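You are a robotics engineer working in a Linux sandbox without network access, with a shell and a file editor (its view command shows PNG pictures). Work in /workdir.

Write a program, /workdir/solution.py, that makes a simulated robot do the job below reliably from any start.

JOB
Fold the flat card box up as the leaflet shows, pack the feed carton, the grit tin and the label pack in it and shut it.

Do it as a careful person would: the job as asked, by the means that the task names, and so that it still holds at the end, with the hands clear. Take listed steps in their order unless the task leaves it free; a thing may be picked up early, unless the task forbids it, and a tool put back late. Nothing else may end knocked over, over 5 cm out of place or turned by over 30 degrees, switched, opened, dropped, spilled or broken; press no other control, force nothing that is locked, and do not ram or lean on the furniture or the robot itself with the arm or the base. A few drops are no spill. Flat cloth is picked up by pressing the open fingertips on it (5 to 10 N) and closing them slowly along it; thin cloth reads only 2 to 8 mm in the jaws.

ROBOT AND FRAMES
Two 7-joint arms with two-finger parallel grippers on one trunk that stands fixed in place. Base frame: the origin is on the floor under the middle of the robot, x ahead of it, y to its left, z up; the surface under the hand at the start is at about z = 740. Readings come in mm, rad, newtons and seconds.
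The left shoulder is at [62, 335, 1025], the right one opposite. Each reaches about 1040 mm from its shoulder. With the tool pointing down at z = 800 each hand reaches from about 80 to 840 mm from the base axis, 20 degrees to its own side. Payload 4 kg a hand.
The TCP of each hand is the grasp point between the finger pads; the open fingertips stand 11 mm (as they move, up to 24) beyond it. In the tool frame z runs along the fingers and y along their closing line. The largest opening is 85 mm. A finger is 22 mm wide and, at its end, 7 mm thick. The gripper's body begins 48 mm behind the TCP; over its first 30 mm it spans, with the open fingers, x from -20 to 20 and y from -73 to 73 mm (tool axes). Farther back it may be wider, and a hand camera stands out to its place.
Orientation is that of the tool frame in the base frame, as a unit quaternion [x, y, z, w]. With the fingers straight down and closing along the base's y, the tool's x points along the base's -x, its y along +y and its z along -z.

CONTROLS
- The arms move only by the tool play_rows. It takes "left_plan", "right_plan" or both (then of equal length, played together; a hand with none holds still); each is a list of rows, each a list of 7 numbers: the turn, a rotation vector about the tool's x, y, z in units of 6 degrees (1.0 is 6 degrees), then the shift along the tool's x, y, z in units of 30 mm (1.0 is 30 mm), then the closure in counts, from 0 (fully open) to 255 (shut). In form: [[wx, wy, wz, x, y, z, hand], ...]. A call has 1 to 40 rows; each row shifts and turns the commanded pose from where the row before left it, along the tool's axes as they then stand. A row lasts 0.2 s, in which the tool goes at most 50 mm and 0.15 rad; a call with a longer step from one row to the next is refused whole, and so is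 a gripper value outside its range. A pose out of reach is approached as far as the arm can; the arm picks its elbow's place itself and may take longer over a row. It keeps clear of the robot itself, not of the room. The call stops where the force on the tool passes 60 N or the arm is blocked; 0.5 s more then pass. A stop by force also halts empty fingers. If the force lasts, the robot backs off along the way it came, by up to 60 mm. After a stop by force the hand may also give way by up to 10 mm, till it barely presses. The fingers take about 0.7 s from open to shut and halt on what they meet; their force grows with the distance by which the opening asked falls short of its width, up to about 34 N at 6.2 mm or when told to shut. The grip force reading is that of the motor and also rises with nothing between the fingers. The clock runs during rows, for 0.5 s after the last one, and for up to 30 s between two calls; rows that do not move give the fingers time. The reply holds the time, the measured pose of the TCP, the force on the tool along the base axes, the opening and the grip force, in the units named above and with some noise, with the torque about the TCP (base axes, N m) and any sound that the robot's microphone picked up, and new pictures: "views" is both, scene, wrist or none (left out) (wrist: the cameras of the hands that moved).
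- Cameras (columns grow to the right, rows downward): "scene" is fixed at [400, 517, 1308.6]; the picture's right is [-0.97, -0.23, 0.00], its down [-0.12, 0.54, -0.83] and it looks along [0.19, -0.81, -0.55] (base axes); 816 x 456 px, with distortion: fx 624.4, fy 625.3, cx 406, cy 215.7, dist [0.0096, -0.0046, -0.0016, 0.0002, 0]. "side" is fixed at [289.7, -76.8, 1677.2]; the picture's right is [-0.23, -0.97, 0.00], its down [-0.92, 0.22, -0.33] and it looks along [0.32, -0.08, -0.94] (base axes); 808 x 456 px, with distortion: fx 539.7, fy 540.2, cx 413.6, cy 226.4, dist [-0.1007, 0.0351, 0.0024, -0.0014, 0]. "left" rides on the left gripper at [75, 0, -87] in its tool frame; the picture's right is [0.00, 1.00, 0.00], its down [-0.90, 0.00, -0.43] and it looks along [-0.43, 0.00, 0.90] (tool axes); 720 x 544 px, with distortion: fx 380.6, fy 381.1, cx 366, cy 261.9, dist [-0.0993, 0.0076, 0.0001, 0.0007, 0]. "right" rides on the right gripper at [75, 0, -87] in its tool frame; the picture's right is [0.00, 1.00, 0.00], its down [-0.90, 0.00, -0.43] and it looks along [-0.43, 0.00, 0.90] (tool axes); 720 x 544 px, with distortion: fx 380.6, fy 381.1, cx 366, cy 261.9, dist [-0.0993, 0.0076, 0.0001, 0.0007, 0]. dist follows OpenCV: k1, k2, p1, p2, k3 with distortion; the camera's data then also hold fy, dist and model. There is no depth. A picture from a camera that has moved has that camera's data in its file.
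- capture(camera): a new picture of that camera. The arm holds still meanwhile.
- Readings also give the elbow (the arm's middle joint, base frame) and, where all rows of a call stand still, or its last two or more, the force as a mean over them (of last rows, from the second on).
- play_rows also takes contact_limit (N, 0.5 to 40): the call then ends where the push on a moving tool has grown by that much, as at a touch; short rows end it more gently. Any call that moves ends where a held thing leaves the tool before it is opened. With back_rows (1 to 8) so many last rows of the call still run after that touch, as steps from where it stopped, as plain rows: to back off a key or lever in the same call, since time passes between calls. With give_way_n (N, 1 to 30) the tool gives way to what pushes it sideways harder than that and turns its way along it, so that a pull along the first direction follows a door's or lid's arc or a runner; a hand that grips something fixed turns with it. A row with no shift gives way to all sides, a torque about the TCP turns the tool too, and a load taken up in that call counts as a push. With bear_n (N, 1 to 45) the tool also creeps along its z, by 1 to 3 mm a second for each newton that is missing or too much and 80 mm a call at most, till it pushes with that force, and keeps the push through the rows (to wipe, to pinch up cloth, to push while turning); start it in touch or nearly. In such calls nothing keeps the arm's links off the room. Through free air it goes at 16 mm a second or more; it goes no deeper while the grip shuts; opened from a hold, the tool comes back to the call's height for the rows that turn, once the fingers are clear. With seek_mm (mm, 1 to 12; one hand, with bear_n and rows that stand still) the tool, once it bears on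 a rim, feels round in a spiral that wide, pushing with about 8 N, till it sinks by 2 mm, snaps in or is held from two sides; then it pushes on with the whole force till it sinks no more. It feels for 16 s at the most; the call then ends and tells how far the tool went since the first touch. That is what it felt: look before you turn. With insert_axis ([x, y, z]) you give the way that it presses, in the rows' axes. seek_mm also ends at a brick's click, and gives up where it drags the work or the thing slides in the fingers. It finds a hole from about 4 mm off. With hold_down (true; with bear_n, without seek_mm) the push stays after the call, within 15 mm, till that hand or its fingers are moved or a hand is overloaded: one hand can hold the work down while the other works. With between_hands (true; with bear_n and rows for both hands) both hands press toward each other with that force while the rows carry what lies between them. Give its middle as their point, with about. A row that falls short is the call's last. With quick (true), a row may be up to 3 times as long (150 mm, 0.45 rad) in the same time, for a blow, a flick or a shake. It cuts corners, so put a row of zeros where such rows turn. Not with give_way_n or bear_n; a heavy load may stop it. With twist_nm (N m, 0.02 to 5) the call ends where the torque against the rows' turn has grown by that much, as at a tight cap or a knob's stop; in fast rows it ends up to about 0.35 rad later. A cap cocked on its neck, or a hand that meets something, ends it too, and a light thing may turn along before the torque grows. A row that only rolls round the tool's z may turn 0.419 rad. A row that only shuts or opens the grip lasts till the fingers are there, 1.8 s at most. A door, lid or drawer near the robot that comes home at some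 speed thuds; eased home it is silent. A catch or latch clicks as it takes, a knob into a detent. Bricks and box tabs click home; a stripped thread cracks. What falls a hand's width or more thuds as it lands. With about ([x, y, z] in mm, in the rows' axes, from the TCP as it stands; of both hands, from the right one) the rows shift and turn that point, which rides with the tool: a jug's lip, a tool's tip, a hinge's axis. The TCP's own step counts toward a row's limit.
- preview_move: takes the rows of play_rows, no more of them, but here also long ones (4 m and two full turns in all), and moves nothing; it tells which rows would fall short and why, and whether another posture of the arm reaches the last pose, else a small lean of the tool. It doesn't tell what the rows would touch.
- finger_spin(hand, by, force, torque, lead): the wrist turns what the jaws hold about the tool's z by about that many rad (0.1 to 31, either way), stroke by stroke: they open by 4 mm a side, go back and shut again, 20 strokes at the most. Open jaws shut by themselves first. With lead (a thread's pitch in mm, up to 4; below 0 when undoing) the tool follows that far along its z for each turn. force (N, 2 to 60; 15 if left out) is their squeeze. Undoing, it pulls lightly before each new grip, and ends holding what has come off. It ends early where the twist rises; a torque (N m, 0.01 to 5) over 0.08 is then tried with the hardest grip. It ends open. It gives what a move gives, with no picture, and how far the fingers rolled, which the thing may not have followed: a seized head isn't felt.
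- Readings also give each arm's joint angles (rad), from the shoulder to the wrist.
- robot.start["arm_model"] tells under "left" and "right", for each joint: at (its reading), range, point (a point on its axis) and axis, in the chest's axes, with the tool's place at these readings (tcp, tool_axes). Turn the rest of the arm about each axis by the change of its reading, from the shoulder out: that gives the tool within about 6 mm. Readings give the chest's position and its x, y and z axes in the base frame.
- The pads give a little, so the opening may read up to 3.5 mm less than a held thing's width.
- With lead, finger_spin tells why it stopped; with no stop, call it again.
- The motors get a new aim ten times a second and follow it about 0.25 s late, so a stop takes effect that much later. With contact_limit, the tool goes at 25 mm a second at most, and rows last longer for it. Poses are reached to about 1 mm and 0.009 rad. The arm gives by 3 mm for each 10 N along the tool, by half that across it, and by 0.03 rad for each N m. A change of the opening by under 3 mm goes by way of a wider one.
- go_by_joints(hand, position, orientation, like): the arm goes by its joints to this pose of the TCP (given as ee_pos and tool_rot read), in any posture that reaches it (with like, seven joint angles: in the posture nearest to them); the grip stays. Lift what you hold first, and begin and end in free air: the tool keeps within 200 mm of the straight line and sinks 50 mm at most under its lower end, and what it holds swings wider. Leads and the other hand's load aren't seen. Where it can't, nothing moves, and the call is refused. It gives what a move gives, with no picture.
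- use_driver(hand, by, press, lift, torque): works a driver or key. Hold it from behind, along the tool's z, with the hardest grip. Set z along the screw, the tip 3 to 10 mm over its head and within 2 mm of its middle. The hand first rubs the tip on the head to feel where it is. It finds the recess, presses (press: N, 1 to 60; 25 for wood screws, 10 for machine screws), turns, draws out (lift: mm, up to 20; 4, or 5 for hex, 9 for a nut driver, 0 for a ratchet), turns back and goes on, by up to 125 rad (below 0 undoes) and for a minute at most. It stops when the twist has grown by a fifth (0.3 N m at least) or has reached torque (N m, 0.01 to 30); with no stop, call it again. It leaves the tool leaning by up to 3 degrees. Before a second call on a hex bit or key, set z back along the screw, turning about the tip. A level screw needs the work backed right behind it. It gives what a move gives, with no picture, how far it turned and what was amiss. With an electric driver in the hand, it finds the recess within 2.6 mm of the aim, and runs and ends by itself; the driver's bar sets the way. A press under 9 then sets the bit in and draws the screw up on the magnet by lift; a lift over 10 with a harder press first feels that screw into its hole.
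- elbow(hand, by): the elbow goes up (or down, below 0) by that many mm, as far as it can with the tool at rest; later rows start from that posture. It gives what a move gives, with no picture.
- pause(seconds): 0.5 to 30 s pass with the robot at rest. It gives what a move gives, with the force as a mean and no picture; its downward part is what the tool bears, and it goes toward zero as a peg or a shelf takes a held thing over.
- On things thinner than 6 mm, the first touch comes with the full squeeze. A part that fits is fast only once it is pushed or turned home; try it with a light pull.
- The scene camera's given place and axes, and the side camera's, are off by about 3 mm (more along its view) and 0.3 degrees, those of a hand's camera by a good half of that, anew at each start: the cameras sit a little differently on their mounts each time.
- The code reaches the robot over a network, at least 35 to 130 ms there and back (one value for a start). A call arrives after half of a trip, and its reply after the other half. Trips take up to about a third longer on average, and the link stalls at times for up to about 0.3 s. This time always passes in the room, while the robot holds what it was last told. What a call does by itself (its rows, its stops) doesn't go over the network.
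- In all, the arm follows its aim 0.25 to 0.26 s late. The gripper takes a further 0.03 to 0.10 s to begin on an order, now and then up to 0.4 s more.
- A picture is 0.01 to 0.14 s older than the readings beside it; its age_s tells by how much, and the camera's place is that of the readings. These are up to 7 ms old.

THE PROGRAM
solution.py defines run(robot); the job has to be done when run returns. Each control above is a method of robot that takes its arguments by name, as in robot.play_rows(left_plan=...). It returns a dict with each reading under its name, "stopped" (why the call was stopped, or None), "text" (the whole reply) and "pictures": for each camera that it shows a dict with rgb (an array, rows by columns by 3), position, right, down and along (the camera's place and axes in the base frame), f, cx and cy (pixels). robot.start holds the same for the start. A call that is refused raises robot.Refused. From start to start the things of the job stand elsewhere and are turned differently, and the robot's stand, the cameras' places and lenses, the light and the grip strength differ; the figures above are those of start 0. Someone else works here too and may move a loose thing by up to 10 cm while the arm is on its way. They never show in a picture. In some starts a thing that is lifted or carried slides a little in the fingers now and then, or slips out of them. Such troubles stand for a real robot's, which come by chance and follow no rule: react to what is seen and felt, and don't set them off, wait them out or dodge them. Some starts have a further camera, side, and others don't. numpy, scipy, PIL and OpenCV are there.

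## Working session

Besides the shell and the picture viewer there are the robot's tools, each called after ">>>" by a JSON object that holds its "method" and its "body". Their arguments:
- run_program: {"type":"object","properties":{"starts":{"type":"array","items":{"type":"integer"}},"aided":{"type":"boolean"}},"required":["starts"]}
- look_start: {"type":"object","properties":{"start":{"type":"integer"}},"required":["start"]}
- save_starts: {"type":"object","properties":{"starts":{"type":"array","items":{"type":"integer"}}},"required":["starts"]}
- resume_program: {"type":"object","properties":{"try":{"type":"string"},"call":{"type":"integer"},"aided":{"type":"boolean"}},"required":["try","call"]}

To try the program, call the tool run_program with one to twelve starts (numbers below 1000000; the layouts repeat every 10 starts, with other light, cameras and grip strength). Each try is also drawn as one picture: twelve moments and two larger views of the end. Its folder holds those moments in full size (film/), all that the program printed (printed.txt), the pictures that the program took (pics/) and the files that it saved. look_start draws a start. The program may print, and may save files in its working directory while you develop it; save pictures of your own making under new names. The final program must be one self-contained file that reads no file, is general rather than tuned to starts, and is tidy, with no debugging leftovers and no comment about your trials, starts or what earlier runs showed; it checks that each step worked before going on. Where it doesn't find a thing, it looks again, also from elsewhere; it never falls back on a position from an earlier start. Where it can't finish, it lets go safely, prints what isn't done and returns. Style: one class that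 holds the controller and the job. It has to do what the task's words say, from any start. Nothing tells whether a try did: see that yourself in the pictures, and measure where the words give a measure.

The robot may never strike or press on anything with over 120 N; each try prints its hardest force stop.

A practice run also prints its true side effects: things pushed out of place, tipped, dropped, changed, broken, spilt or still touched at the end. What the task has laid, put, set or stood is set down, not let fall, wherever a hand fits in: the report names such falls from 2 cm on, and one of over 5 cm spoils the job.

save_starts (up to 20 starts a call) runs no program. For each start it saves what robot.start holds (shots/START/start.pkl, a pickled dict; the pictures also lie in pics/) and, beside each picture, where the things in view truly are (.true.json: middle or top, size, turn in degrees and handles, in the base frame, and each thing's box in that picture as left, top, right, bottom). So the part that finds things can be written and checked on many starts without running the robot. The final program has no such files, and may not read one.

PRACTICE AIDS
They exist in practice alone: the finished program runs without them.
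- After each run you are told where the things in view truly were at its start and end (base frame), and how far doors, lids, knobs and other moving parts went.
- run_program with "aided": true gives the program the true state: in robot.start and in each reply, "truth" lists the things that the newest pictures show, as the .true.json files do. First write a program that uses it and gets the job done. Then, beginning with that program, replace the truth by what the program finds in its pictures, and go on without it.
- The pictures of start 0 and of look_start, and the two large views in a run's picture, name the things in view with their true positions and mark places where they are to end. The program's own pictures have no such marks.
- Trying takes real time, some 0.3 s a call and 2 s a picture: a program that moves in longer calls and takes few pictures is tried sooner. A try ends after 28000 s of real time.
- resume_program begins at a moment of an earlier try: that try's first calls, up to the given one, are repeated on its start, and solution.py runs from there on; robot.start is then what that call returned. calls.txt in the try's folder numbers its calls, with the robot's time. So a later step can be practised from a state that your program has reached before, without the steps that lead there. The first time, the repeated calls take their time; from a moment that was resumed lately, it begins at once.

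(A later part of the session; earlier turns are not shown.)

```bash
cd /workdir; wc -l src/*.py; cat build.py; cat src/a_head.py src/b_arms.py
```

```text
  191 src/a_head.py
  133 src/b_arms.py
  226 src/c_eyes.py
  218 src/d_look.py
  263 src/e_fold.py
  147 src/f_pack.py
   81 src/g_shut.py
   37 src/h_job.py
 1296 total
import sys,glob
# build.py [final] [state=path] [until=name] [extra=file]
o=dict(a.split('=',1) if '=' in a else (a,1) for a in sys.argv[1:])
s=''.join(open(f).read() for f in sorted(glob.glob('/workdir/src/*.py')))
if 'final' not in o:
    s+=open('/workdir/dev/harness.py').read()+f"\nSTATE={open(o['state']).read() if 'state' in o else ''!r}\nUNTIL={o.get('until','')!r}\n"
    if 'extra' in o: s+=open(o['extra']).read()
open('/workdir/solution.py','w').write(s); compile(s,'solution.py','exec'); print(len(s.split('\n')),'lines')
"""Folds a flat card mailer box, packs three things in it and shuts it, with two arms.

Box frame (mm): origin on the table under the middle of the box floor, X across the blank away
from the robot, Y along it toward the lid, Z up. Angles are in degrees. The "front" hand is the
one on the side of the front wall, the "back" hand the one on the side of the lid.
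"""
import collections
import itertools
import re

import cv2
import numpy as np
from scipy.spatial.transform import Rotation

X, Y, Z = np.eye(3)
HANDS = ("left", "right")
OTHER = {"left": "right", "right": "left"}
SHOULDERS = {"left": np.array([62.0, 335.0, 1025.0]), "right": np.array([62.0, -335.0, 1025.0])}
POSTURE = [0.2, 0.5, -0.48, 1.9, 0.1, 0.7, 0.0]
TIP_TO_WRIST = 333.0
SHORTEST_ARM, LONGEST_ARM = 265.0, 720.0  # from shoulder to wrist
NEAREST_WRIST = 250.0
GIVE = np.array([0.85, 0.85, 0.35])  # mm per newton at the fingertips, along the tool's axes
MOST_STRAIN = 33.0  # an arm that gives by much more counts as blocked
CARD = 3.0
WALL_TOP = 52.0

# Length, width and height of the things to pack, and where in the box each is to lie.
ITEMS = {"feed carton": (75, 36, 18), "grit tin": (50, 50, 18), "label pack": (100, 26, 18)}
SPOTS = {"feed carton": (-28, -28), "grit tin": (43, -21), "label pack": (0, 29)}
SLACK = 13  # how much wider than a thing the jaws come down round it
CARRY = 60  # how high a thing is carried
FINGER_ROOM = -28  # with a thing's edge nearer to the front wall than this Y, the jaws can't open

# Places from which a hand's camera looks over the table: ahead of the robot and to the hand's side.
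OVERLOOKS = ((484, 200), (540, 330), (400, 130))

# By how much the hand cameras may be shifted (mm) and turned on their mounts.
MOUNT = {(hand, i): spread for hand in HANDS for i, spread in enumerate((1.5, 1.5, 3, 0.18, 0.18, 0.18))}

# The part of the room that is mapped from above: least x and y, size and cell.
MAP_CORNER = np.array([200.0, -760.0])
MAP_SIZE = np.array([840.0, 1320.0])
CELL = 2.0

# A hand's pose in the box frame: the middle between the fingertips, the way the fingers point,
# the side the camera is on, and the opening.
Pose = collections.namedtuple("Pose", "tip along camera gap", defaults=(-Z, X, 0.0))

# How a thing is taken: the hand, its turn from the thing's length, and its leans along and across that.
Grasp = collections.namedtuple("Grasp", "hand spin pitch roll")


class Setback(Exception):
    """A step didn't go as planned."""


def sin(angle):
    return np.sin(np.radians(angle))


def cos(angle):
    return np.cos(np.radians(angle))


def point(x, y, z):
    return np.array([x, y, z], float)


def unit(vector):
    return np.asarray(vector, float) / np.linalg.norm(vector)


def turn(axis, angle):
    return cv2.Rodrigues(unit(axis) * np.radians(angle))[0]


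def down(toward_y=0.0, toward_x=0.0):
    """The direction of a tool that points down and leans its tip toward Y and X."""
    return point(sin(toward_x), sin(toward_y) * cos(toward_x), -cos(toward_y) * cos(toward_x))


def ray(angle):
    """The direction in the Y-Z plane that rises by the angle from Y."""
    return point(0, cos(angle), sin(angle))


def tool_axes(along, camera):
    """The rotation of a tool that points along one direction and has its camera toward another."""
    along = unit(along)
    camera = unit(camera - along * (camera @ along))
    return np.column_stack([camera, np.cross(along, camera), along])


def shifted(pose, shift):
    return pose._replace(tip=pose.tip + shift)


def fingertip_reach(gap):
    """How far the fingertips stand beyond the TCP at an opening."""
    return np.sqrt(57.5 ** 2 - (gap / 2 - 5.7) ** 2) - 33.6


def gripper_points(pose):
    """Points on the outside of fingers, gripper body, camera and wrist at a pose."""
    back = np.arange(0, 81, 5)
    thick = np.interp(back, [0, 45, 80], [11, 14, 20])
    wide = np.interp(back, [0, 45, 80], [pose.gap / 2 + 7, pose.gap / 2 + 28, max(62, pose.gap / 2 + 33)])
    local = [(i * x, j * y, -z) for x, y, z in zip(thick, wide, back) for i in (-1, 1) for j in (-1, 1)]
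    local += [(x, y, -z) for x, z in ((65, 106), (100, 110), (100, 139), (-56, 110), (82, 166)) for y in (-22, 22)]
    local += [(0, y, -166) for y in (-48, 48)]
    return pose.tip + np.array(local) @ tool_axes(pose.along, pose.camera).T


def on_lid(wall, lid, distance, flap=None):
    """A point on the outside of the lid, so far from its crease, and the outward normal there.

    With an angle for the flap, the point lies on the flap.
    """
    crease, slope = point(0, 71.5, CARD / 2) + 49 * ray(wall), wall + lid
    if flap is not None:
        crease, slope = crease + 133 * ray(slope), slope + flap
    return crease + distance * ray(slope) + CARD / 2 * ray(slope - 90), ray(slope - 90)


def blank_panels():
    """The panels of the blank: parent, a point of the crease, the way to the free edge, outline."""
    def across(*rows):
        return list(rows) + [(-x, y) for x, y in rows[::-1]]

    panels = {
        "floor": (None, None, None, across((81.5, -71.5), (81.5, 71.5))),
        "front wall": ("floor", -71.5 * Y, -Y, across((82.5, -71.5), (82.5, -120.5))),
        "wall top": ("front wall", -120.5 * Y, -Y, across((78, -120.5), (78, -127))),
        "inner wall": ("wall top", -127 * Y, -Y, across((78, -127), (76, -173.5))),
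        "back wall": ("floor", 71.5 * Y, Y, across((81.5, 71.5), (81.5, 120.5))),
        "lid": ("back wall", 120.5 * Y, Y, across((77, 120.5), (77, 253.5))),
        "flap": ("lid", 253.5 * Y, Y, across((72, 253.5), (60, 294.5))),
    }
    for name, sign in (("near", -1), ("far", 1)):
        out, side = sign * X, name + " side"
        for part, parent, crease, way, outline in (
                ("side", "floor", 81.5 * out, out, [(81.5, -68.5), (130, -68.5), (130, 68.5), (81.5, 68.5)]),
                ("front ear", side, -68.5 * Y, -Y,
                 [(84.5, -68.5), (128, -68.5), (128, -107.5), (118, -127.5), (84.5, -127.5)]),
                ("back ear", side, 68.5 * Y, Y, [(84.5, 68.5), (128, 68.5), (128, 104), (118, 124), (84.5, 124)]),
                ("tab", "inner wall", None, None, [(28, -173), (61, -173), (60, -176.5), (29, -176.5)]),
                ("wing", "lid", 77 * out, out,
                 [(77, 128), (85, 129), (95, 135), (102, 143), (110, 156), (118, 172), (118, 232), (77, 247)])):
            panels[f"{name} {part}"] = (parent, crease, way, [(sign * x, y) for x, y in outline])
    return panels


PANELS = blank_panels()

# The creases that the tabs of the inner wall hold fast, and their angles then.
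DOUBLE_WALL = {"front wall": 90, "wall top": 85, "inner wall": 95, "near side": 90, "far side": 90,
               "near front ear": 90, "far front ear": 90}

# For each stage, the outermost poses that the box's place has to leave room and reach for.
STAGE_POSES = {
    "far side": [("either", Pose(point(147, 45, 1))), ("either", Pose(point(147, -45, 1)))],
    "front ears": [("front", Pose(point(116, -68, 16), down(0, -4), gap=66))],
    "front wall": [("front", Pose(point(0, -190, 1), camera=-Y)), ("front", Pose(point(0, -109, 47), down(52), gap=85)),
                   ("front", Pose(point(6, -67, 20), down(0, 55), gap=8))],
    "back ears": [("back", Pose(point(116, 68, 16), down(0, -4), gap=66))],
    "wings": [("back", Pose(point(135, 210, 1), down(-10))), ("back", Pose(point(-135, 210, 1), down(-10))),
              ("back", Pose(point(0, 311, 1), camera=Y)), ("front", Pose(point(0, 160, 6), down(22)))],
    "lid": [("back", Pose(point(0, 213, 27), down(-60))), ("back", Pose(point(0, 95, 198), down(24))),
            ("front", Pose(point(0, -66, 56), down(62)))],
    "packing": [("front", Pose(point(30, 12, 60))), ("back", Pose(point(20, -15, 60)))],
}


class BoxPacker:
    """The controller of both arms, the eyes and the job."""

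    def __init__(self, robot):
        self.robot, self.reading = robot, robot.start
        self.aim = {hand: self.measured(hand) for hand in HANDS}
        self.gap = dict.fromkeys(HANDS, 85.0)
        self.holder = self.held_spot = None
        self.clicks = 0
        self.mirror, self.front, self.back = 1, "right", "left"
        self.table_colour = {hand: [-0.17, -0.06, 170] for hand in HANDS}
        self.ground = self.relief = None
        self.found, self.locked, self.worked = set(), set(), []
        # All that is measured: the table's height, the creases' angles, each hand camera's error
        # on its mount, and the places of the things.
        self.state = {"table": 740.0, **dict.fromkeys([*PANELS, *MOUNT], 0.0),
                      **dict.fromkeys(itertools.product(["box", *ITEMS], ("x", "y", "z", "yaw")), 0.0)}

    # ------------------------------------------------------------------ arms

    def measured(self, hand):
        """Position and rotation of the TCP in the base frame."""
        return (np.array(self.reading[hand + "_ee_pos"], float),
                Rotation.from_quat(self.reading[hand + "_tool_rot"]).as_matrix())

    def here(self, hand):
        """The measured pose of a hand in the box frame."""
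        (origin, axes), (position, rotation) = self.frame(), self.measured(hand)
        tip = position + rotation[:, 2] * fingertip_reach(self.gap[hand])
        return Pose((tip - origin) @ axes, rotation[:, 2] @ axes, rotation[:, 0] @ axes, self.gap[hand])

    def force(self, hand):
        """The force on a hand in the box frame."""
        return np.array(self.reading[hand + "_force"]) @ self.frame()[1]

    def to_base(self, pose, state=None):
        """A pose as the TCP's position and rotation in the base frame, and the opening."""
        origin, axes = self.frame("box", state)
        rotation = tool_axes(axes @ pose.along, axes @ pose.camera)
        return origin + axes @ pose.tip - rotation[:, 2] * fingertip_reach(pose.gap), rotation, pose.gap

    def note(self, reply):
        self.reading = reply
        self.clicks += sum(line.count("click") for line in reply["text"].splitlines() if "heard" in line)
        return reply

    def follow(self, hand, goals, step=35, carrying=False, **options):
        """Takes the TCP along straight lines through base-frame goals, in rows of at most step mm.

        A goal out of reach is passed over. Tells whether a touch, asked for by contact_limit, ended the move.
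        """
        (position, rotation), rows, track = self.aim[hand], [], []
        for index, (goal, facing, gap) in enumerate(goals):
            spin = Rotation.from_matrix(rotation.T @ facing).as_rotvec()
            count = int(max(np.linalg.norm(goal - position) / step, np.linalg.norm(spin) / 0.12)) + 1
            shift, closure = (goal - position) / count, np.clip((85.5 - gap) / 0.335, 0, 255)
            for _ in range(count):
                rows.append(np.r_[np.degrees(spin / count) / 6, shift @ rotation / 30, closure].tolist())
                position, rotation = position + shift, rotation @ cv2.Rodrigues(spin / count)[0]
                track.append((position, rotation, gap, index))
        for first in range(0, len(rows), 40):
            reply = self.note(self.robot.play_rows(**{hand + "_plan": rows[first:first + 40]}, **options))
            last = re.search(r"(?:stopped in|as the arm can:) row (\d+)", reply["text"])
            *self.aim[hand], self.gap[hand], index = track[:first + (int(last.group(1)) if last else 40)][-1]
            if reply["stopped"]:
                self.aim = {each: self.measured(each) for each in HANDS}
                if "contact_limit" in options and "as was asked" in reply["text"]:
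                    return True
                if carrying or "left the tool" not in reply["text"]:
                    raise Setback(reply["stopped"])
                # Pinched card has slid out of the jaws, as it may; the stop has eased the other hand too.
                if self.holder:
                    self.bear(*self.holder)
                return self.follow(hand, goals[index:], step, **options)
            if last:
                if any(float(short) > 3 for short in re.findall(r"short by ([\d.]+) mm", reply["text"])):
                    self.aim[hand] = self.measured(hand)
                return self.follow(hand, goals[index + 1:], step, carrying, **options)
        return False

    def move(self, hand, *poses, **options):
        return self.follow(hand, [self.to_base(pose) for pose in poses], **options)

    def set_gap(self, hand, gap):
        self.follow(hand, [(*self.aim[hand], gap)] * 3)

    def travel(self, hand, goal, height=110, **options):
        """Goes up, over and down to a pose in free air, and corrects the aim by the measured pose there."""
        over = [shifted(pose, max(0, height - pose.tip[2]) * Z) for pose in (self.here(hand), goal)]
        self.move(hand, *over, goal, goal, **options)
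        (aim, rotation), (position, facing) = self.aim[hand], self.measured(hand)
        share = 1 if np.linalg.norm(position - aim) > 4 else 0.25
        spin = Rotation.from_matrix(rotation.T @ facing).as_rotvec()
        self.aim[hand] = aim + share * (position - aim), rotation @ cv2.Rodrigues(share * spin)[0]

    def bear(self, hand, force):
        """Presses the fingertips straight down on what is just under them with that force."""
        axes = self.frame()[1]
        for _ in range(8):
            felt, (aim, rotation), position = self.force(hand), self.aim[hand], self.measured(hand)[0]
            shift = 3 * Z if felt[2] < 2 else rotation @ (GIVE * (axes @ (force * Z - felt) @ rotation))
            strain = aim - shift - position
            goal = position + strain * min(1, MOST_STRAIN / np.linalg.norm(strain))
            if np.linalg.norm(force * Z - felt) < 2 + 0.1 * force or np.linalg.norm(goal - aim) < 1:
                break
            self.follow(hand, [(goal, rotation, 0)], step=6)
        if self.force(hand)[2] < 0.6 * force:
            raise Setback("nothing to bear on")

    def hold(self, hand, spot, lean, force):
        """Holds the box down at a spot, with shut fingers that lean their tips toward Y."""
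        pose = Pose(spot + 7 * abs(sin(lean)) * Z, down(lean))
        self.travel(hand, shifted(pose, 15 * Z))
        self.move(hand, shifted(pose, -2 * Z), step=6)
        self.holder, self.held_spot = (hand, force), pose.tip
        self.bear(hand, force)
        if abs(self.here(hand).tip[2] - pose.tip[2]) > 6:
            raise Setback("the holding hand isn't on the card")

    def let_go(self):
        """Eases the holding hand without dragging the box, and lifts it off."""
        if self.holder:
            hand, self.holder = self.holder[0], None
            self.move(hand, self.here(hand), shifted(self.here(hand), 20 * Z), step=8)

    def lookout(self, hand):
        """The pose over its own end of the box where a hand waits, and from where it sees the box."""
        y, lean = (-170, 18) if hand == self.front else (250, -18)
        return Pose(point(-68, y, 195), down(lean, 19))

    def park(self, *hands):
        for hand in hands:
            if np.linalg.norm(self.here(hand).tip - self.lookout(hand).tip) > 25:
                self.travel(hand, self.lookout(hand), 170)

    def retreat(self):
        """Takes both hands off the box, from wherever they are."""
        if self.ground is None:
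            return
        self.holder = None
        for hand in sorted(HANDS, key=lambda each: -self.here(each).tip[2]):
            here = self.here(hand)
            if self.reading[hand + "_finger_gap"] > 1.5 and here.tip[2] < 150:
                here = here._replace(gap=min(85, self.reading[hand + "_finger_gap"] + 10))
            try:
                self.move(hand, here, here, here, shifted(here, -30 * here.along), step=12)
                self.park(hand)
            except (Setback, self.robot.Refused) as setback:
                print(f"The {hand} hand was stopped on its way out: {setback}")
```

```bash
cd /workdir; cat src/c_eyes.py
```

```text
    # ------------------------------------------------------------------ pictures

    def make_view(self, hand, picture):
        """Takes the lens's distortion out of a picture and sorts its pixels by colour."""
        lens = np.array([[picture["f"], 0, picture["cx"]], [0, picture.get("fy", picture["f"]), picture["cy"]], [0, 0, 1]])
        pinhole = lens * [[0.9, 1, 1], [1, 0.9, 1], [1, 1, 1]]
        rgb = cv2.undistort(np.ascontiguousarray(picture["rgb"]), lens,
                            np.array(picture.get("dist", np.zeros(5)), float), None, pinhole)
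        rgb = cv2.GaussianBlur(rgb.astype(np.float32), (0, 0), 0.7)
        red, green = np.moveaxis(-np.diff(np.log(rgb + 8), axis=2), 2, 0)
        light = rgb.max(axis=2)
        bluish = (red < -0.05) & (red > -0.4) & (green < 0.05) & (light > 70)
        if bluish.mean() > 0.03:
            self.table_colour[hand] = [np.median(part[bluish]) for part in (red, green, light)]
        table_red, table_green, table_light = self.table_colour[hand]
        warm = (red - table_red + green - table_green) / 0.7
        hue = red - table_red - green + table_green
        lit = light > 0.3 * table_light
        plain = lit & (hue > -0.3) & (hue < 0.2)
        leaf = (light > 0.12 * table_light) & (hue < -0.2) & (red - table_red < 0.12)
        yellow = lit & ~leaf & (red - table_red > 0.1)
        pale = plain & (light > 0.75 * table_light)
        # Each map is +1 on its thing, -1 on what may lie round it and 0 where that can't be told.
        maps = {
            "box": np.where(plain, np.clip(2 * warm - 1, -1, 1), 0),
            "label pack": np.where(yellow, np.clip((-hue - 0.45) / 0.15, -1, 1), -1.0 * lit),
            "grit tin": np.where(lit, np.clip((hue - 0.3) / 0.15, -1, 1), 0),
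            "feed carton": np.where(leaf, 1, np.where(pale, np.clip(2.2 - np.abs(warm - 0.57) / 0.12, -1, 1), -1.0 * plain)),
            "green": leaf,
        }
        # Glare pales yellow, and the blur of a picture's colours eats into it.
        _, patches = cv2.connectedComponents((lit & (warm > 0.45)).astype(np.uint8))
        share = np.bincount(patches.ravel(), maps["label pack"].ravel() > 0.5) / np.bincount(patches.ravel())
        paled = ((share[patches] > 0.2) & (patches > 0)).astype(np.uint8)
        maps["label pack"][cv2.erode(paled, np.ones((9, 9), np.uint8)) > 0] = 1
        maps["label pack"] = cv2.dilate(maps["label pack"], cv2.getStructuringElement(cv2.MORPH_ELLIPSE, (5, 5)))
        view = {"hand": hand, "lens": pinhole, "place": np.array(picture["position"], float),
                "axes": np.array([picture["right"], picture["down"], picture["along"]], float),
                "maps": {name: values.astype(np.float32) for name, values in maps.items()}}
        if self.ground is not None:
            # Card is told by its colour only against the bare table.
            rows, columns = np.indices(light.shape)
            rays = np.dstack([columns, rows, np.ones_like(rows)]) @ np.linalg.inv(pinhole).T @ view["axes"]
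            hits = view["place"] + rays * (self.state["table"] - view["place"][2]) / np.minimum(rays[..., 2:], -0.01)
            view["maps"]["box"] *= self.read_map(self.ground, hits)
        return view

    @staticmethod
    def project(view, points, state):
        """Pixels of base-frame points, with what is known of the camera's error on its mount."""
        error = np.array([state[view["hand"], i] for i in range(6)])
        local = (points - view["place"]) @ view["axes"].T - error[:3]
        local = local + np.cross(np.radians(error[3:]), local)
        return (local @ view["lens"].T)[..., :2] / np.maximum(local[..., 2:], 10)

    @staticmethod
    def sample(values, pixels):
        pixels = pixels.astype(np.float32)
        return cv2.remap(values, pixels[..., 0], pixels[..., 1], cv2.INTER_LINEAR)

    @staticmethod
    def read_map(values, points):
        """The values of a map of the room under base-frame points."""
        cells = np.clip(np.round((points[..., :2] - MAP_CORNER) / CELL).astype(int), 0, np.array(values.shape) - 1)
        return values[cells[..., 0], cells[..., 1]]

    def from_above(self, view, name, height, cell):
        """One of a view's maps laid on a level plane; rows run along x and columns along y."""
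        grid = np.meshgrid(*[np.arange(a, a + n, cell) for a, n in zip(MAP_CORNER, MAP_SIZE)], indexing="ij")
        points = np.stack([*grid, np.full_like(grid[0], self.state["table"] + height)], axis=-1)
        return self.sample(view["maps"][name], self.project(view, points, self.state))

    # ------------------------------------------------------------------ models and their fit to pictures

    def frame(self, thing="box", state=None):
        """Origin and axes of a thing. The box's axes are mirrored where its lid lies to the right."""
        state = state or self.state
        axes = turn(Z, state[thing, "yaw"])
        if thing == "box":
            axes = axes * [self.mirror, 1, 1]
        return np.array([state[thing, "x"], state[thing, "y"], state["table"] + state[thing, "z"]]), axes

    @staticmethod
    def folded(state):
        """The corners of each panel in the box frame, with the creases at the state's angles."""
        placed, solids = {None: (np.eye(3), np.zeros(3))}, {}
        for name, (parent, crease, way, outline) in PANELS.items():
            rotation, shift = placed[parent]
            if crease is not None:
                pivot, bend = crease + CARD / 2 * Z, turn(np.cross(way, Z), state[name])
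                rotation, shift = rotation @ bend, shift + rotation @ (pivot - bend @ pivot)
            placed[name] = rotation, shift
            solids[name] = np.array([(x, y, z) for z in (0, CARD) for x, y in outline]) @ rotation.T + shift
        return solids

    def solids(self, thing, state=None, as_seen=True):
        """A thing as convex solids in the base frame. The tin is known by the red disc on its top."""
        state = state or self.state
        origin, axes = self.frame(thing, state)
        if thing == "box":
            parts = self.folded(state).values()
        elif thing == "grit tin":
            radius, levels = (19, [18]) if as_seen else (25, [0, 18])
            parts = [np.array([(radius * cos(a), radius * sin(a), z) for z in levels for a in range(0, 360, 20)])]
        else:
            parts = [(np.array(list(itertools.product((-0.5, 0.5), (-0.5, 0.5), (0, 1)))) * ITEMS[thing])]
        return [origin + part @ axes.T for part in parts]

    @staticmethod
    def cover(shape, outlines):
        """The mask of the convex hulls of some sets of pixels."""
        mask = np.zeros(shape, np.uint8)
        for pixels in outlines:
            hull = cv2.convexHull(np.round(np.clip(pixels, -5000, 5000) * 8).astype(np.int32))
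            cv2.fillConvexPoly(mask, hull, 1, shift=3)
        return mask

    def edge_matches(self, thing, view, span):
        """Looks across the model's outline for the thing's edge, up to span pixels away.

        Gives the corners that each point lies between, its share of the second, the outward
        normal and the way to the edge; and how many points the picture speaks against.
        """
        values = view["maps"][thing]
        outlines = [self.project(view, part, self.state) for part in self.solids(thing)]
        corners, found, first = np.vstack(outlines), [], 0
        for pixels in outlines:
            hull = cv2.convexHull(pixels.astype(np.float32), returnPoints=False).ravel()
            for a, b in zip(hull, np.roll(hull, -1)):
                along = pixels[b] - pixels[a]
                count = int(min(np.linalg.norm(along), 600) / 5 + 0.7)
                normal = np.array([along[1], -along[0]]) / max(np.linalg.norm(along), 1e-6)
                found += [(first + a, first + b, (i + 0.5) / count, *normal) for i in range(count)]
            first += len(pixels)
        found = np.array(found).reshape(-1, 5)
        if not len(found):
            return np.zeros((0, 6)), 0
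        share, normals = found[:, 2:3], found[:, 3:]
        points = corners[found[:, 0].astype(int)] * (1 - share) + corners[found[:, 1].astype(int)] * share
        line = points[:, None] + np.arange(-span - 5, span + 6)[:, None] * normals[:, None]
        middle = span + 5
        outer = self.sample(self.cover(values.shape, outlines), line[:, middle + 2:middle + 8]).max(axis=1) == 0
        windows = np.lib.stride_tricks.sliding_window_view(self.sample(values, line), 11, axis=1)
        inside, outside = windows[..., :3].mean(axis=2), windows[..., 8:].mean(axis=2)
        steep = windows[..., 2:5].mean(axis=2) - windows[..., 6:9].mean(axis=2)
        score = np.where((inside > 0.35) & (outside < -0.35), steep - 0.02 * np.abs(np.arange(-span, span + 1)), -9)
        rows, best = np.arange(len(found)), score.argmax(axis=1)
        high, low = inside[rows, best], outside[rows, best]
        level = np.clip((windows[rows, best, 3:8] - low[:, None]) / np.maximum(high - low, 0.1)[:, None], 0, 1)
        good = outer & (score[rows, best] > 0.6)
        against = outer & ~good & ((inside[:, span] < -0.6) | (outside[:, span] > 0.8))
        return np.column_stack([found, best - span + level.sum(axis=1) - 2.5])[good], against.sum()

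    def fit(self, thing, views, free=None, spans=(12, 6, 3, 3)):
        """Fits a thing's place, and the free values within their given spreads, to its outline.

        Gives the share of the visible outline that agrees.
        """
        spreads = {(thing, "x"): 20, (thing, "y"): 20, (thing, "yaw"): 10, **(free or {})}
        keys, scale = list(spreads), np.array(list(spreads.values()), float)
        start = np.array([self.state[key] for key in keys])
        for span in spans:
            states = [self.state] + [{**self.state, key: self.state[key] + 0.05} for key in keys]
            models = [np.vstack(self.solids(thing, state)) for state in states]
            slopes, misses, against = [], [], 0
            for view in views:
                matches, wrong = self.edge_matches(thing, view, span)
                pixels = np.array([self.project(view, model, state) for model, state in zip(models, states)])
                moved, share = (pixels[1:] - pixels[0]) / 0.05, matches[:, 2:3]
                moved = moved[:, matches[:, 0].astype(int)] * (1 - share) + moved[:, matches[:, 1].astype(int)] * share
                slopes.append((moved * matches[:, 3:5]).sum(axis=2).T)
                misses.append(matches[:, 5])
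                against += wrong
            slopes, misses = np.vstack(slopes), np.concatenate(misses)
            if len(misses) < (40 if thing == "box" else 10):
                return 0.0
            values, step = np.array([self.state[key] for key in keys]), np.zeros(len(keys))
            for _ in range(4):
                weights = 0.2 / (1 + ((misses - slopes @ step) / (span / 3)) ** 2)
                step = np.linalg.solve(slopes.T @ (slopes * weights[:, None]) + np.diag(scale ** -2),
                                       slopes.T @ (misses * weights) + (start - values) / scale ** 2)
            self.state.update(zip(keys, values + step))
        return float((np.abs(misses - slopes @ step) < (2.5 if thing == "box" else 3.5)).sum() / (len(misses) + against))

    def search(self, thing, views, turns, within=None):
        """Slides and turns the thing's outline over the table and leaves it where it matches best."""
        cell, band, half, height = (4, 4, 90, CARD) if thing == "box" else (1.5, 5, 50, ITEMS[thing][2])
        height += self.state[thing, "z"]
        maps = np.array([self.from_above(view, thing, height, cell) for view in views])
        seen = np.pad(maps.sum(axis=0) / np.maximum((maps != 0).sum(axis=0), 1), half).astype(np.float32)
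        allowed = np.ones(maps.shape[1:], bool)
        if thing == "feed carton":
            green = np.max([self.from_above(view, "green", height, cell) for view in views], axis=0)
            allowed = cv2.blur(green, (55, 55)) > 0.01
        origin, lens, best = self.frame(thing)[0], views[0]["place"], (-1.0, None, None)
        if within:
            rows, columns = np.indices(allowed.shape) * cell + (MAP_CORNER - origin[:2])[:, None, None]
            allowed &= np.hypot(rows, columns) < within
        for yaw in self.state[thing, "yaw"] + np.array(turns):
            outlines = []
            for part in self.solids(thing, {**self.state, (thing, "yaw"): yaw}):
                if within:
                    part = lens + (part - lens) * (lens[2] - origin[2] - height) / (lens[2] - part[:, 2:])
                outlines.append(((part - origin)[:, :2] / cell + half)[:, ::-1])
            mask = self.cover((2 * half + 1,) * 2, outlines)
            disc = cv2.getStructuringElement(cv2.MORPH_ELLIPSE, (2 * band + 1,) * 2)
            inside, ring = mask - 0.7 * cv2.erode(mask, disc), cv2.dilate(mask, disc) - mask
            pattern = (inside / inside.sum() - ring / ring.sum()).astype(np.float32) / 2
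            scores = np.where(allowed, cv2.matchTemplate(seen, pattern, cv2.TM_CCORR), -1)
            if scores.max() > best[0]:
                best = scores.max(), MAP_CORNER + cell * np.array(np.unravel_index(scores.argmax(), scores.shape)), yaw
        if best[0] < (0.3 if thing == "box" else 0.4):
            return 0.0
        self.state.update({(thing, "x"): best[1][0], (thing, "y"): best[1][1], (thing, "yaw"): best[2]})
        return float(best[0])

    def scan(self, view, panels, angles):
        """Sets creases to the angle at which the box's outline covers most card and least table."""
        values, expected = view["maps"]["box"], self.state[panels[0]]

        def agreement(angle):
            state = {**self.state, **dict.fromkeys(panels, angle)}
            mask = self.cover(values.shape, [self.project(view, part, state) for part in self.solids("box", state)])
            return values[mask > 0].sum() - abs(angle - expected)

        self.state.update(dict.fromkeys(panels, float(max(angles, key=agreement))))
```

```bash
cd /workdir; cat src/d_look.py
```

```text
    # ------------------------------------------------------------------ looking

    def view(self, hand):
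        return self.make_view(hand, self.robot.capture(camera=hand)["pictures"][hand])

    def view_from(self, hand, pose, height=170):
        if np.linalg.norm(self.here(hand).tip - pose.tip) > 8:
            self.travel(hand, pose, height)
        return self.view(hand)

    def overlook(self, hand, ahead, aside):
        """The pose, so far ahead of the robot and to the hand's own side, that shows the whole depth of the table."""
        origin, axes = self.frame()
        tip = point(ahead, np.sign(SHOULDERS[hand][1]) * aside, self.state["table"] + 271)
        return Pose((tip - origin) @ axes, down(0, 36) @ axes, X @ axes)

    def survey(self):
        """Turns both cameras forward, finds the blank and the things, and maps the table."""
        views = [self.make_view(hand, self.robot.start["pictures"][hand]) for hand in HANDS]
        for spot in OVERLOOKS:
            for hand in sorted(HANDS, key=lambda each: -abs(self.measured(each)[0][1])):
                position, rotation, _ = self.to_base(self.overlook(hand, *spot))
                self.note(self.robot.go_by_joints(hand=hand, position=position.tolist(), like=POSTURE,
                                                  orientation=Rotation.from_matrix(rotation).as_quat().tolist()))
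                self.aim[hand] = position, rotation
                self.set_gap(hand, 0)
            views += [self.view(hand) for hand in HANDS]
            self.state.update(dict.fromkeys(MOUNT, 0.0))
            if self.search("box", views[-2:], range(0, 360, 4)) and self.fit("box", views[-2:], MOUNT) > 0.7:
                break
        else:
            raise Setback("the flat box isn't in sight")
        if cos(self.state["box", "yaw"]) < 0:
            self.mirror, self.front, self.back = -1, "left", "right"
        for thing in ITEMS:
            if not self.locate(thing, views[-2:]):
                self.find(thing)
        self.map_table(views)
        self.calibrate(views)

    def map_table(self, views):
        """Maps where the table is bare, and how high what stands on or beside it may be."""
        maps = np.array([self.from_above(view, "box", 0, CELL) for view in views])
        bare = ((maps < -0.5).any(axis=0)).astype(np.uint8)
        bare = cv2.morphologyEx(bare, cv2.MORPH_OPEN, np.ones((5, 5), np.uint8))
        _, labels, sizes, _ = cv2.connectedComponentsWithStats(bare)
        bare = np.isin(labels, 1 + np.flatnonzero(sizes[1:, cv2.CC_STAT_AREA] > 0.1 * sizes[1:, cv2.CC_STAT_AREA].max()))
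        top = self.cover(bare.shape, [np.argwhere(bare)[:, ::-1]]) > 0
        loose = self.cover(bare.shape, [self.on_map(part) for thing in ["box", *self.found]
                                        for part in self.solids(thing, as_seen=False)])
        self.ground = top & (bare | (cv2.dilate(loose, np.ones((17, 17), np.uint8)) > 0))
        self.ground = cv2.morphologyEx(self.ground.astype(np.uint8), cv2.MORPH_CLOSE, np.ones((9, 9), np.uint8)) > 0
        # Before the table there is nothing. What hides it from some place on may lean back from there.
        rows = np.arange(len(top))[:, None]
        last_bare = np.maximum.accumulate(np.where(self.ground, rows, -1), axis=0)
        leaning = np.where(last_bare < 0, 45, np.minimum(1.7 * CELL * (rows - last_bare) + 8, 250))
        self.relief = np.where(self.ground | (rows < np.flatnonzero(top.any(axis=1))[0] + 15), 0, leaning)

    def calibrate(self, views):
        """Feels the table's height, and fits the cameras' errors to all views of the flat blank."""
        hand = max(HANDS, key=lambda each: self.spare_reach(each, Pose(point(0, 0, 0))))
        self.park(self.front, self.back)
        self.look(hand)
        self.travel(hand, Pose(30 * Z))
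        if not self.move(hand, Pose(-25 * Z), contact_limit=4):
            raise Setback("no table under the blank")
        self.bear(hand, 8)
        self.state["table"] += self.here(hand).tip[2] - CARD
        views = views + [self.view_from(each, self.lookout(each)) for each in (hand, OTHER[hand])]
        self.find_box(views[-1])
        state, steady = dict(self.state), []
        for view in views:
            if self.fit("box", [view], MOUNT) > 0.8 and np.linalg.norm(self.frame()[0] - self.frame("box", state)[0]) < 7:
                steady.append(view)
            self.state = dict(state)
        if steady:
            self.state.update(dict.fromkeys(MOUNT, 0.0))
            self.fit("box", steady, MOUNT)

    def find_box(self, view, *creases):
        """Fits the box to a view, and measures the named creases anew.

        Where the fit is poor, it allows for a box that has been moved, and for the creases worked last.
        """
        self.worked = [panels for panels in creases or self.worked if panels not in self.locked]
        before, best = dict(self.state), (0.75, None)
        for plan in ("fit", "scan fit scan fit scan", "fit fit scan", "search fit scan")[bool(creases):]:
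            for action in plan.split():
                if action == "search":
                    self.search("box", [view], range(-48, 49, 4), within=160)
                elif action == "fit":
                    self.fit("box", [view], spans=(12, 6))
                else:
                    for panels in self.worked:
                        self.scan(view, panels.split("+"), range(0, 112, 3))
            bent = {name: 3 for name in PANELS if self.state[name] > 8 and "ear" not in name and name not in self.locked}
            quality = self.fit("box", [view], bent, spans=(6, 3, 3))
            best = (quality, self.state) if quality > best[0] + 0.02 else best
            self.state = dict(before)
            if quality > 0.93:
                break
        self.state = best[1] or before
        return best[1] is not None

    def look(self, hand, *creases):
        """Measures the box's place, and the named creases, with a hand's camera."""
        for shift in (0 * X, point(70, 0, 50), point(-40, 0, 90)):
            view = self.view_from(hand, shifted(self.lookout(hand), shift))
            if self.find_box(view, *creases):
                if self.holder and np.linalg.norm(self.here(self.holder[0]).tip - self.held_spot) > 15:
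                    raise Setback("the box has moved under the holding hand")
                return view
        raise Setback("the box can't be made out")

    def locate(self, thing, views, within=None):
        """Finds a thing to pack in the views; its place stays as it was where they don't show it."""
        before = dict(self.state)
        turns = [0] if thing == "grit tin" else range(-90, 90, 10)
        if self.search(thing, views, turns, within) and self.fit(thing, views, spans=(8, 4, 3)) > 0.55:
            self.found.add(thing)
            return True
        self.state = before
        return False

    def find(self, thing):
        """Looks all over the table for a thing."""
        for spot, hand in itertools.product(OVERLOOKS, HANDS):
            self.park(OTHER[hand])
            if self.locate(thing, [self.view_from(hand, self.overlook(hand, *spot))]):
                return
        raise Setback(f"the {thing} isn't in sight")

    def review(self):
        """Looks where the things still on the table lie now."""
        views = []
        for hand in HANDS * bool(self.found):
            self.park(OTHER[hand])
            views.append(self.view_from(hand, self.overlook(hand, *OVERLOOKS[0])))
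        for thing in sorted(self.found):
            self.locate(thing, views)
        self.park(*HANDS)

    # ------------------------------------------------------------------ room and reach

    @staticmethod
    def on_map(points):
        """Base-frame points as pixels of a map of the room."""
        return ((points[:, :2] - MAP_CORNER) / CELL)[:, ::-1]

    def heights(self, things, margin):
        """The map of heights over the table, with some things on it and all grown by a margin."""
        heights = self.relief.astype(np.float32)
        for thing in things:
            for part in self.solids(thing, as_seen=False):
                top = part[:, 2].max() - self.state["table"]
                heights = np.maximum(heights, top * self.cover(heights.shape, [self.on_map(part)]))
        size = 2 * round(margin / CELL) + 1
        return cv2.dilate(heights.astype(np.float32), cv2.getStructuringElement(cv2.MORPH_ELLIPSE, (size, size)))

    def placed(self, points, places=None):
        """Box-frame points in the base frame, for each of some places (x, y, yaw) of the box."""
        if places is None:
            origin, axes = self.frame()
            return origin + points @ axes.T
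        (x, y, yaw), (across, along, up) = places.T[..., None], (points * [self.mirror, 1, 1]).T
        return np.stack(np.broadcast_arrays(x + across * cos(yaw) - along * sin(yaw),
                                            y + across * sin(yaw) + along * cos(yaw), self.state["table"] + up), axis=-1)

    def spare_reach(self, hand, pose, places=None):
        """How much farther out or in a hand's wrist could go than a pose takes it."""
        wrist = self.placed((pose.tip - TIP_TO_WRIST * unit(pose.along))[None], places)[..., 0, :]
        stretch = np.linalg.norm(wrist - SHOULDERS[hand], axis=-1)
        return np.min([LONGEST_ARM - stretch, stretch - SHORTEST_ARM, wrist[..., 0] - NEAREST_WRIST], axis=0)

    def is_clear(self, points, heights, places=None):
        return (self.read_map(heights, self.placed(points, places)) <= np.maximum(points[:, 2], 0)).all(axis=-1)

    def stage_fits(self, stage, places, heights):
        """For each place of the box, the least spare reach in a stage; below 0 where it can't be done."""
        spare = np.full(len(places), 60.0)
        for role, pose in STAGE_POSES[stage]:
            hands = {"front": [self.front], "back": [self.back], "either": HANDS}[role]
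            spare = np.minimum(spare, np.max([self.spare_reach(hand, pose, places) for hand in hands], axis=0))
            points = gripper_points(pose)
            clear = self.is_clear(points[::3], heights, places) & self.is_clear(points[:4], heights, places)
            if pose.tip[2] < CARD:
                clear &= self.read_map(self.ground, self.placed(points[:4], places)).all(axis=-1)
            spare[~clear] = -100
        return spare

    def choose_place(self, stage, wide):
        """A place for the box that suits this stage and as many later ones as can be, or None to stay.

        A wide place also leaves room for the fingers round the things on the table.
        """
        now = np.array([self.state["box", key] for key in ("x", "y", "yaw")])
        square = 180 * round(now[2] / 180)
        places = np.array([now, *itertools.product(range(440, 700, 10), range(-280, 281, 14), range(square - 24, square + 25, 6))])
        outline = np.vstack([np.linspace(part, np.roll(part, 1, axis=0), 5).reshape(-1, 3)
                             for part in self.folded(self.state).values()])
        outline = np.unique(np.round(outline[:, :2] / 12), axis=0) * 12 @ np.eye(2, 3)
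        stages = list(STAGE_POSES)[list(STAGE_POSES).index(stage):]
        if not wide and self.stage_fits(stage, places[:1], self.heights(self.found, 4))[0] >= 0:
            return None
        for margin in (45, 30, 16) if wide else (16, 10, 4):
            heights = self.heights(self.found, margin)
            able = places[self.stage_fits(stage, places, heights) >= 0]
            able = able[self.read_map(self.ground, self.placed(point(-75, 0, 0)[None], able))[:, 0]]
            able = able[self.is_clear(outline, heights, able)]
            on_the_way = self.heights(self.found, 0)
            for share in (0.25, 0.5, 0.75):
                able = able[self.is_clear(outline, on_the_way, now + share * (able - now))]
            if len(able):
                spare = np.minimum.accumulate([self.stage_fits(each, able, heights) for each in stages])
                merit = np.where(spare >= 0, 100 + spare, 0).sum(axis=0) - np.abs(able[:, 2] - square)
                return able[np.argmax(merit - 0.05 * np.linalg.norm(able - now, axis=1))]
        return None
```

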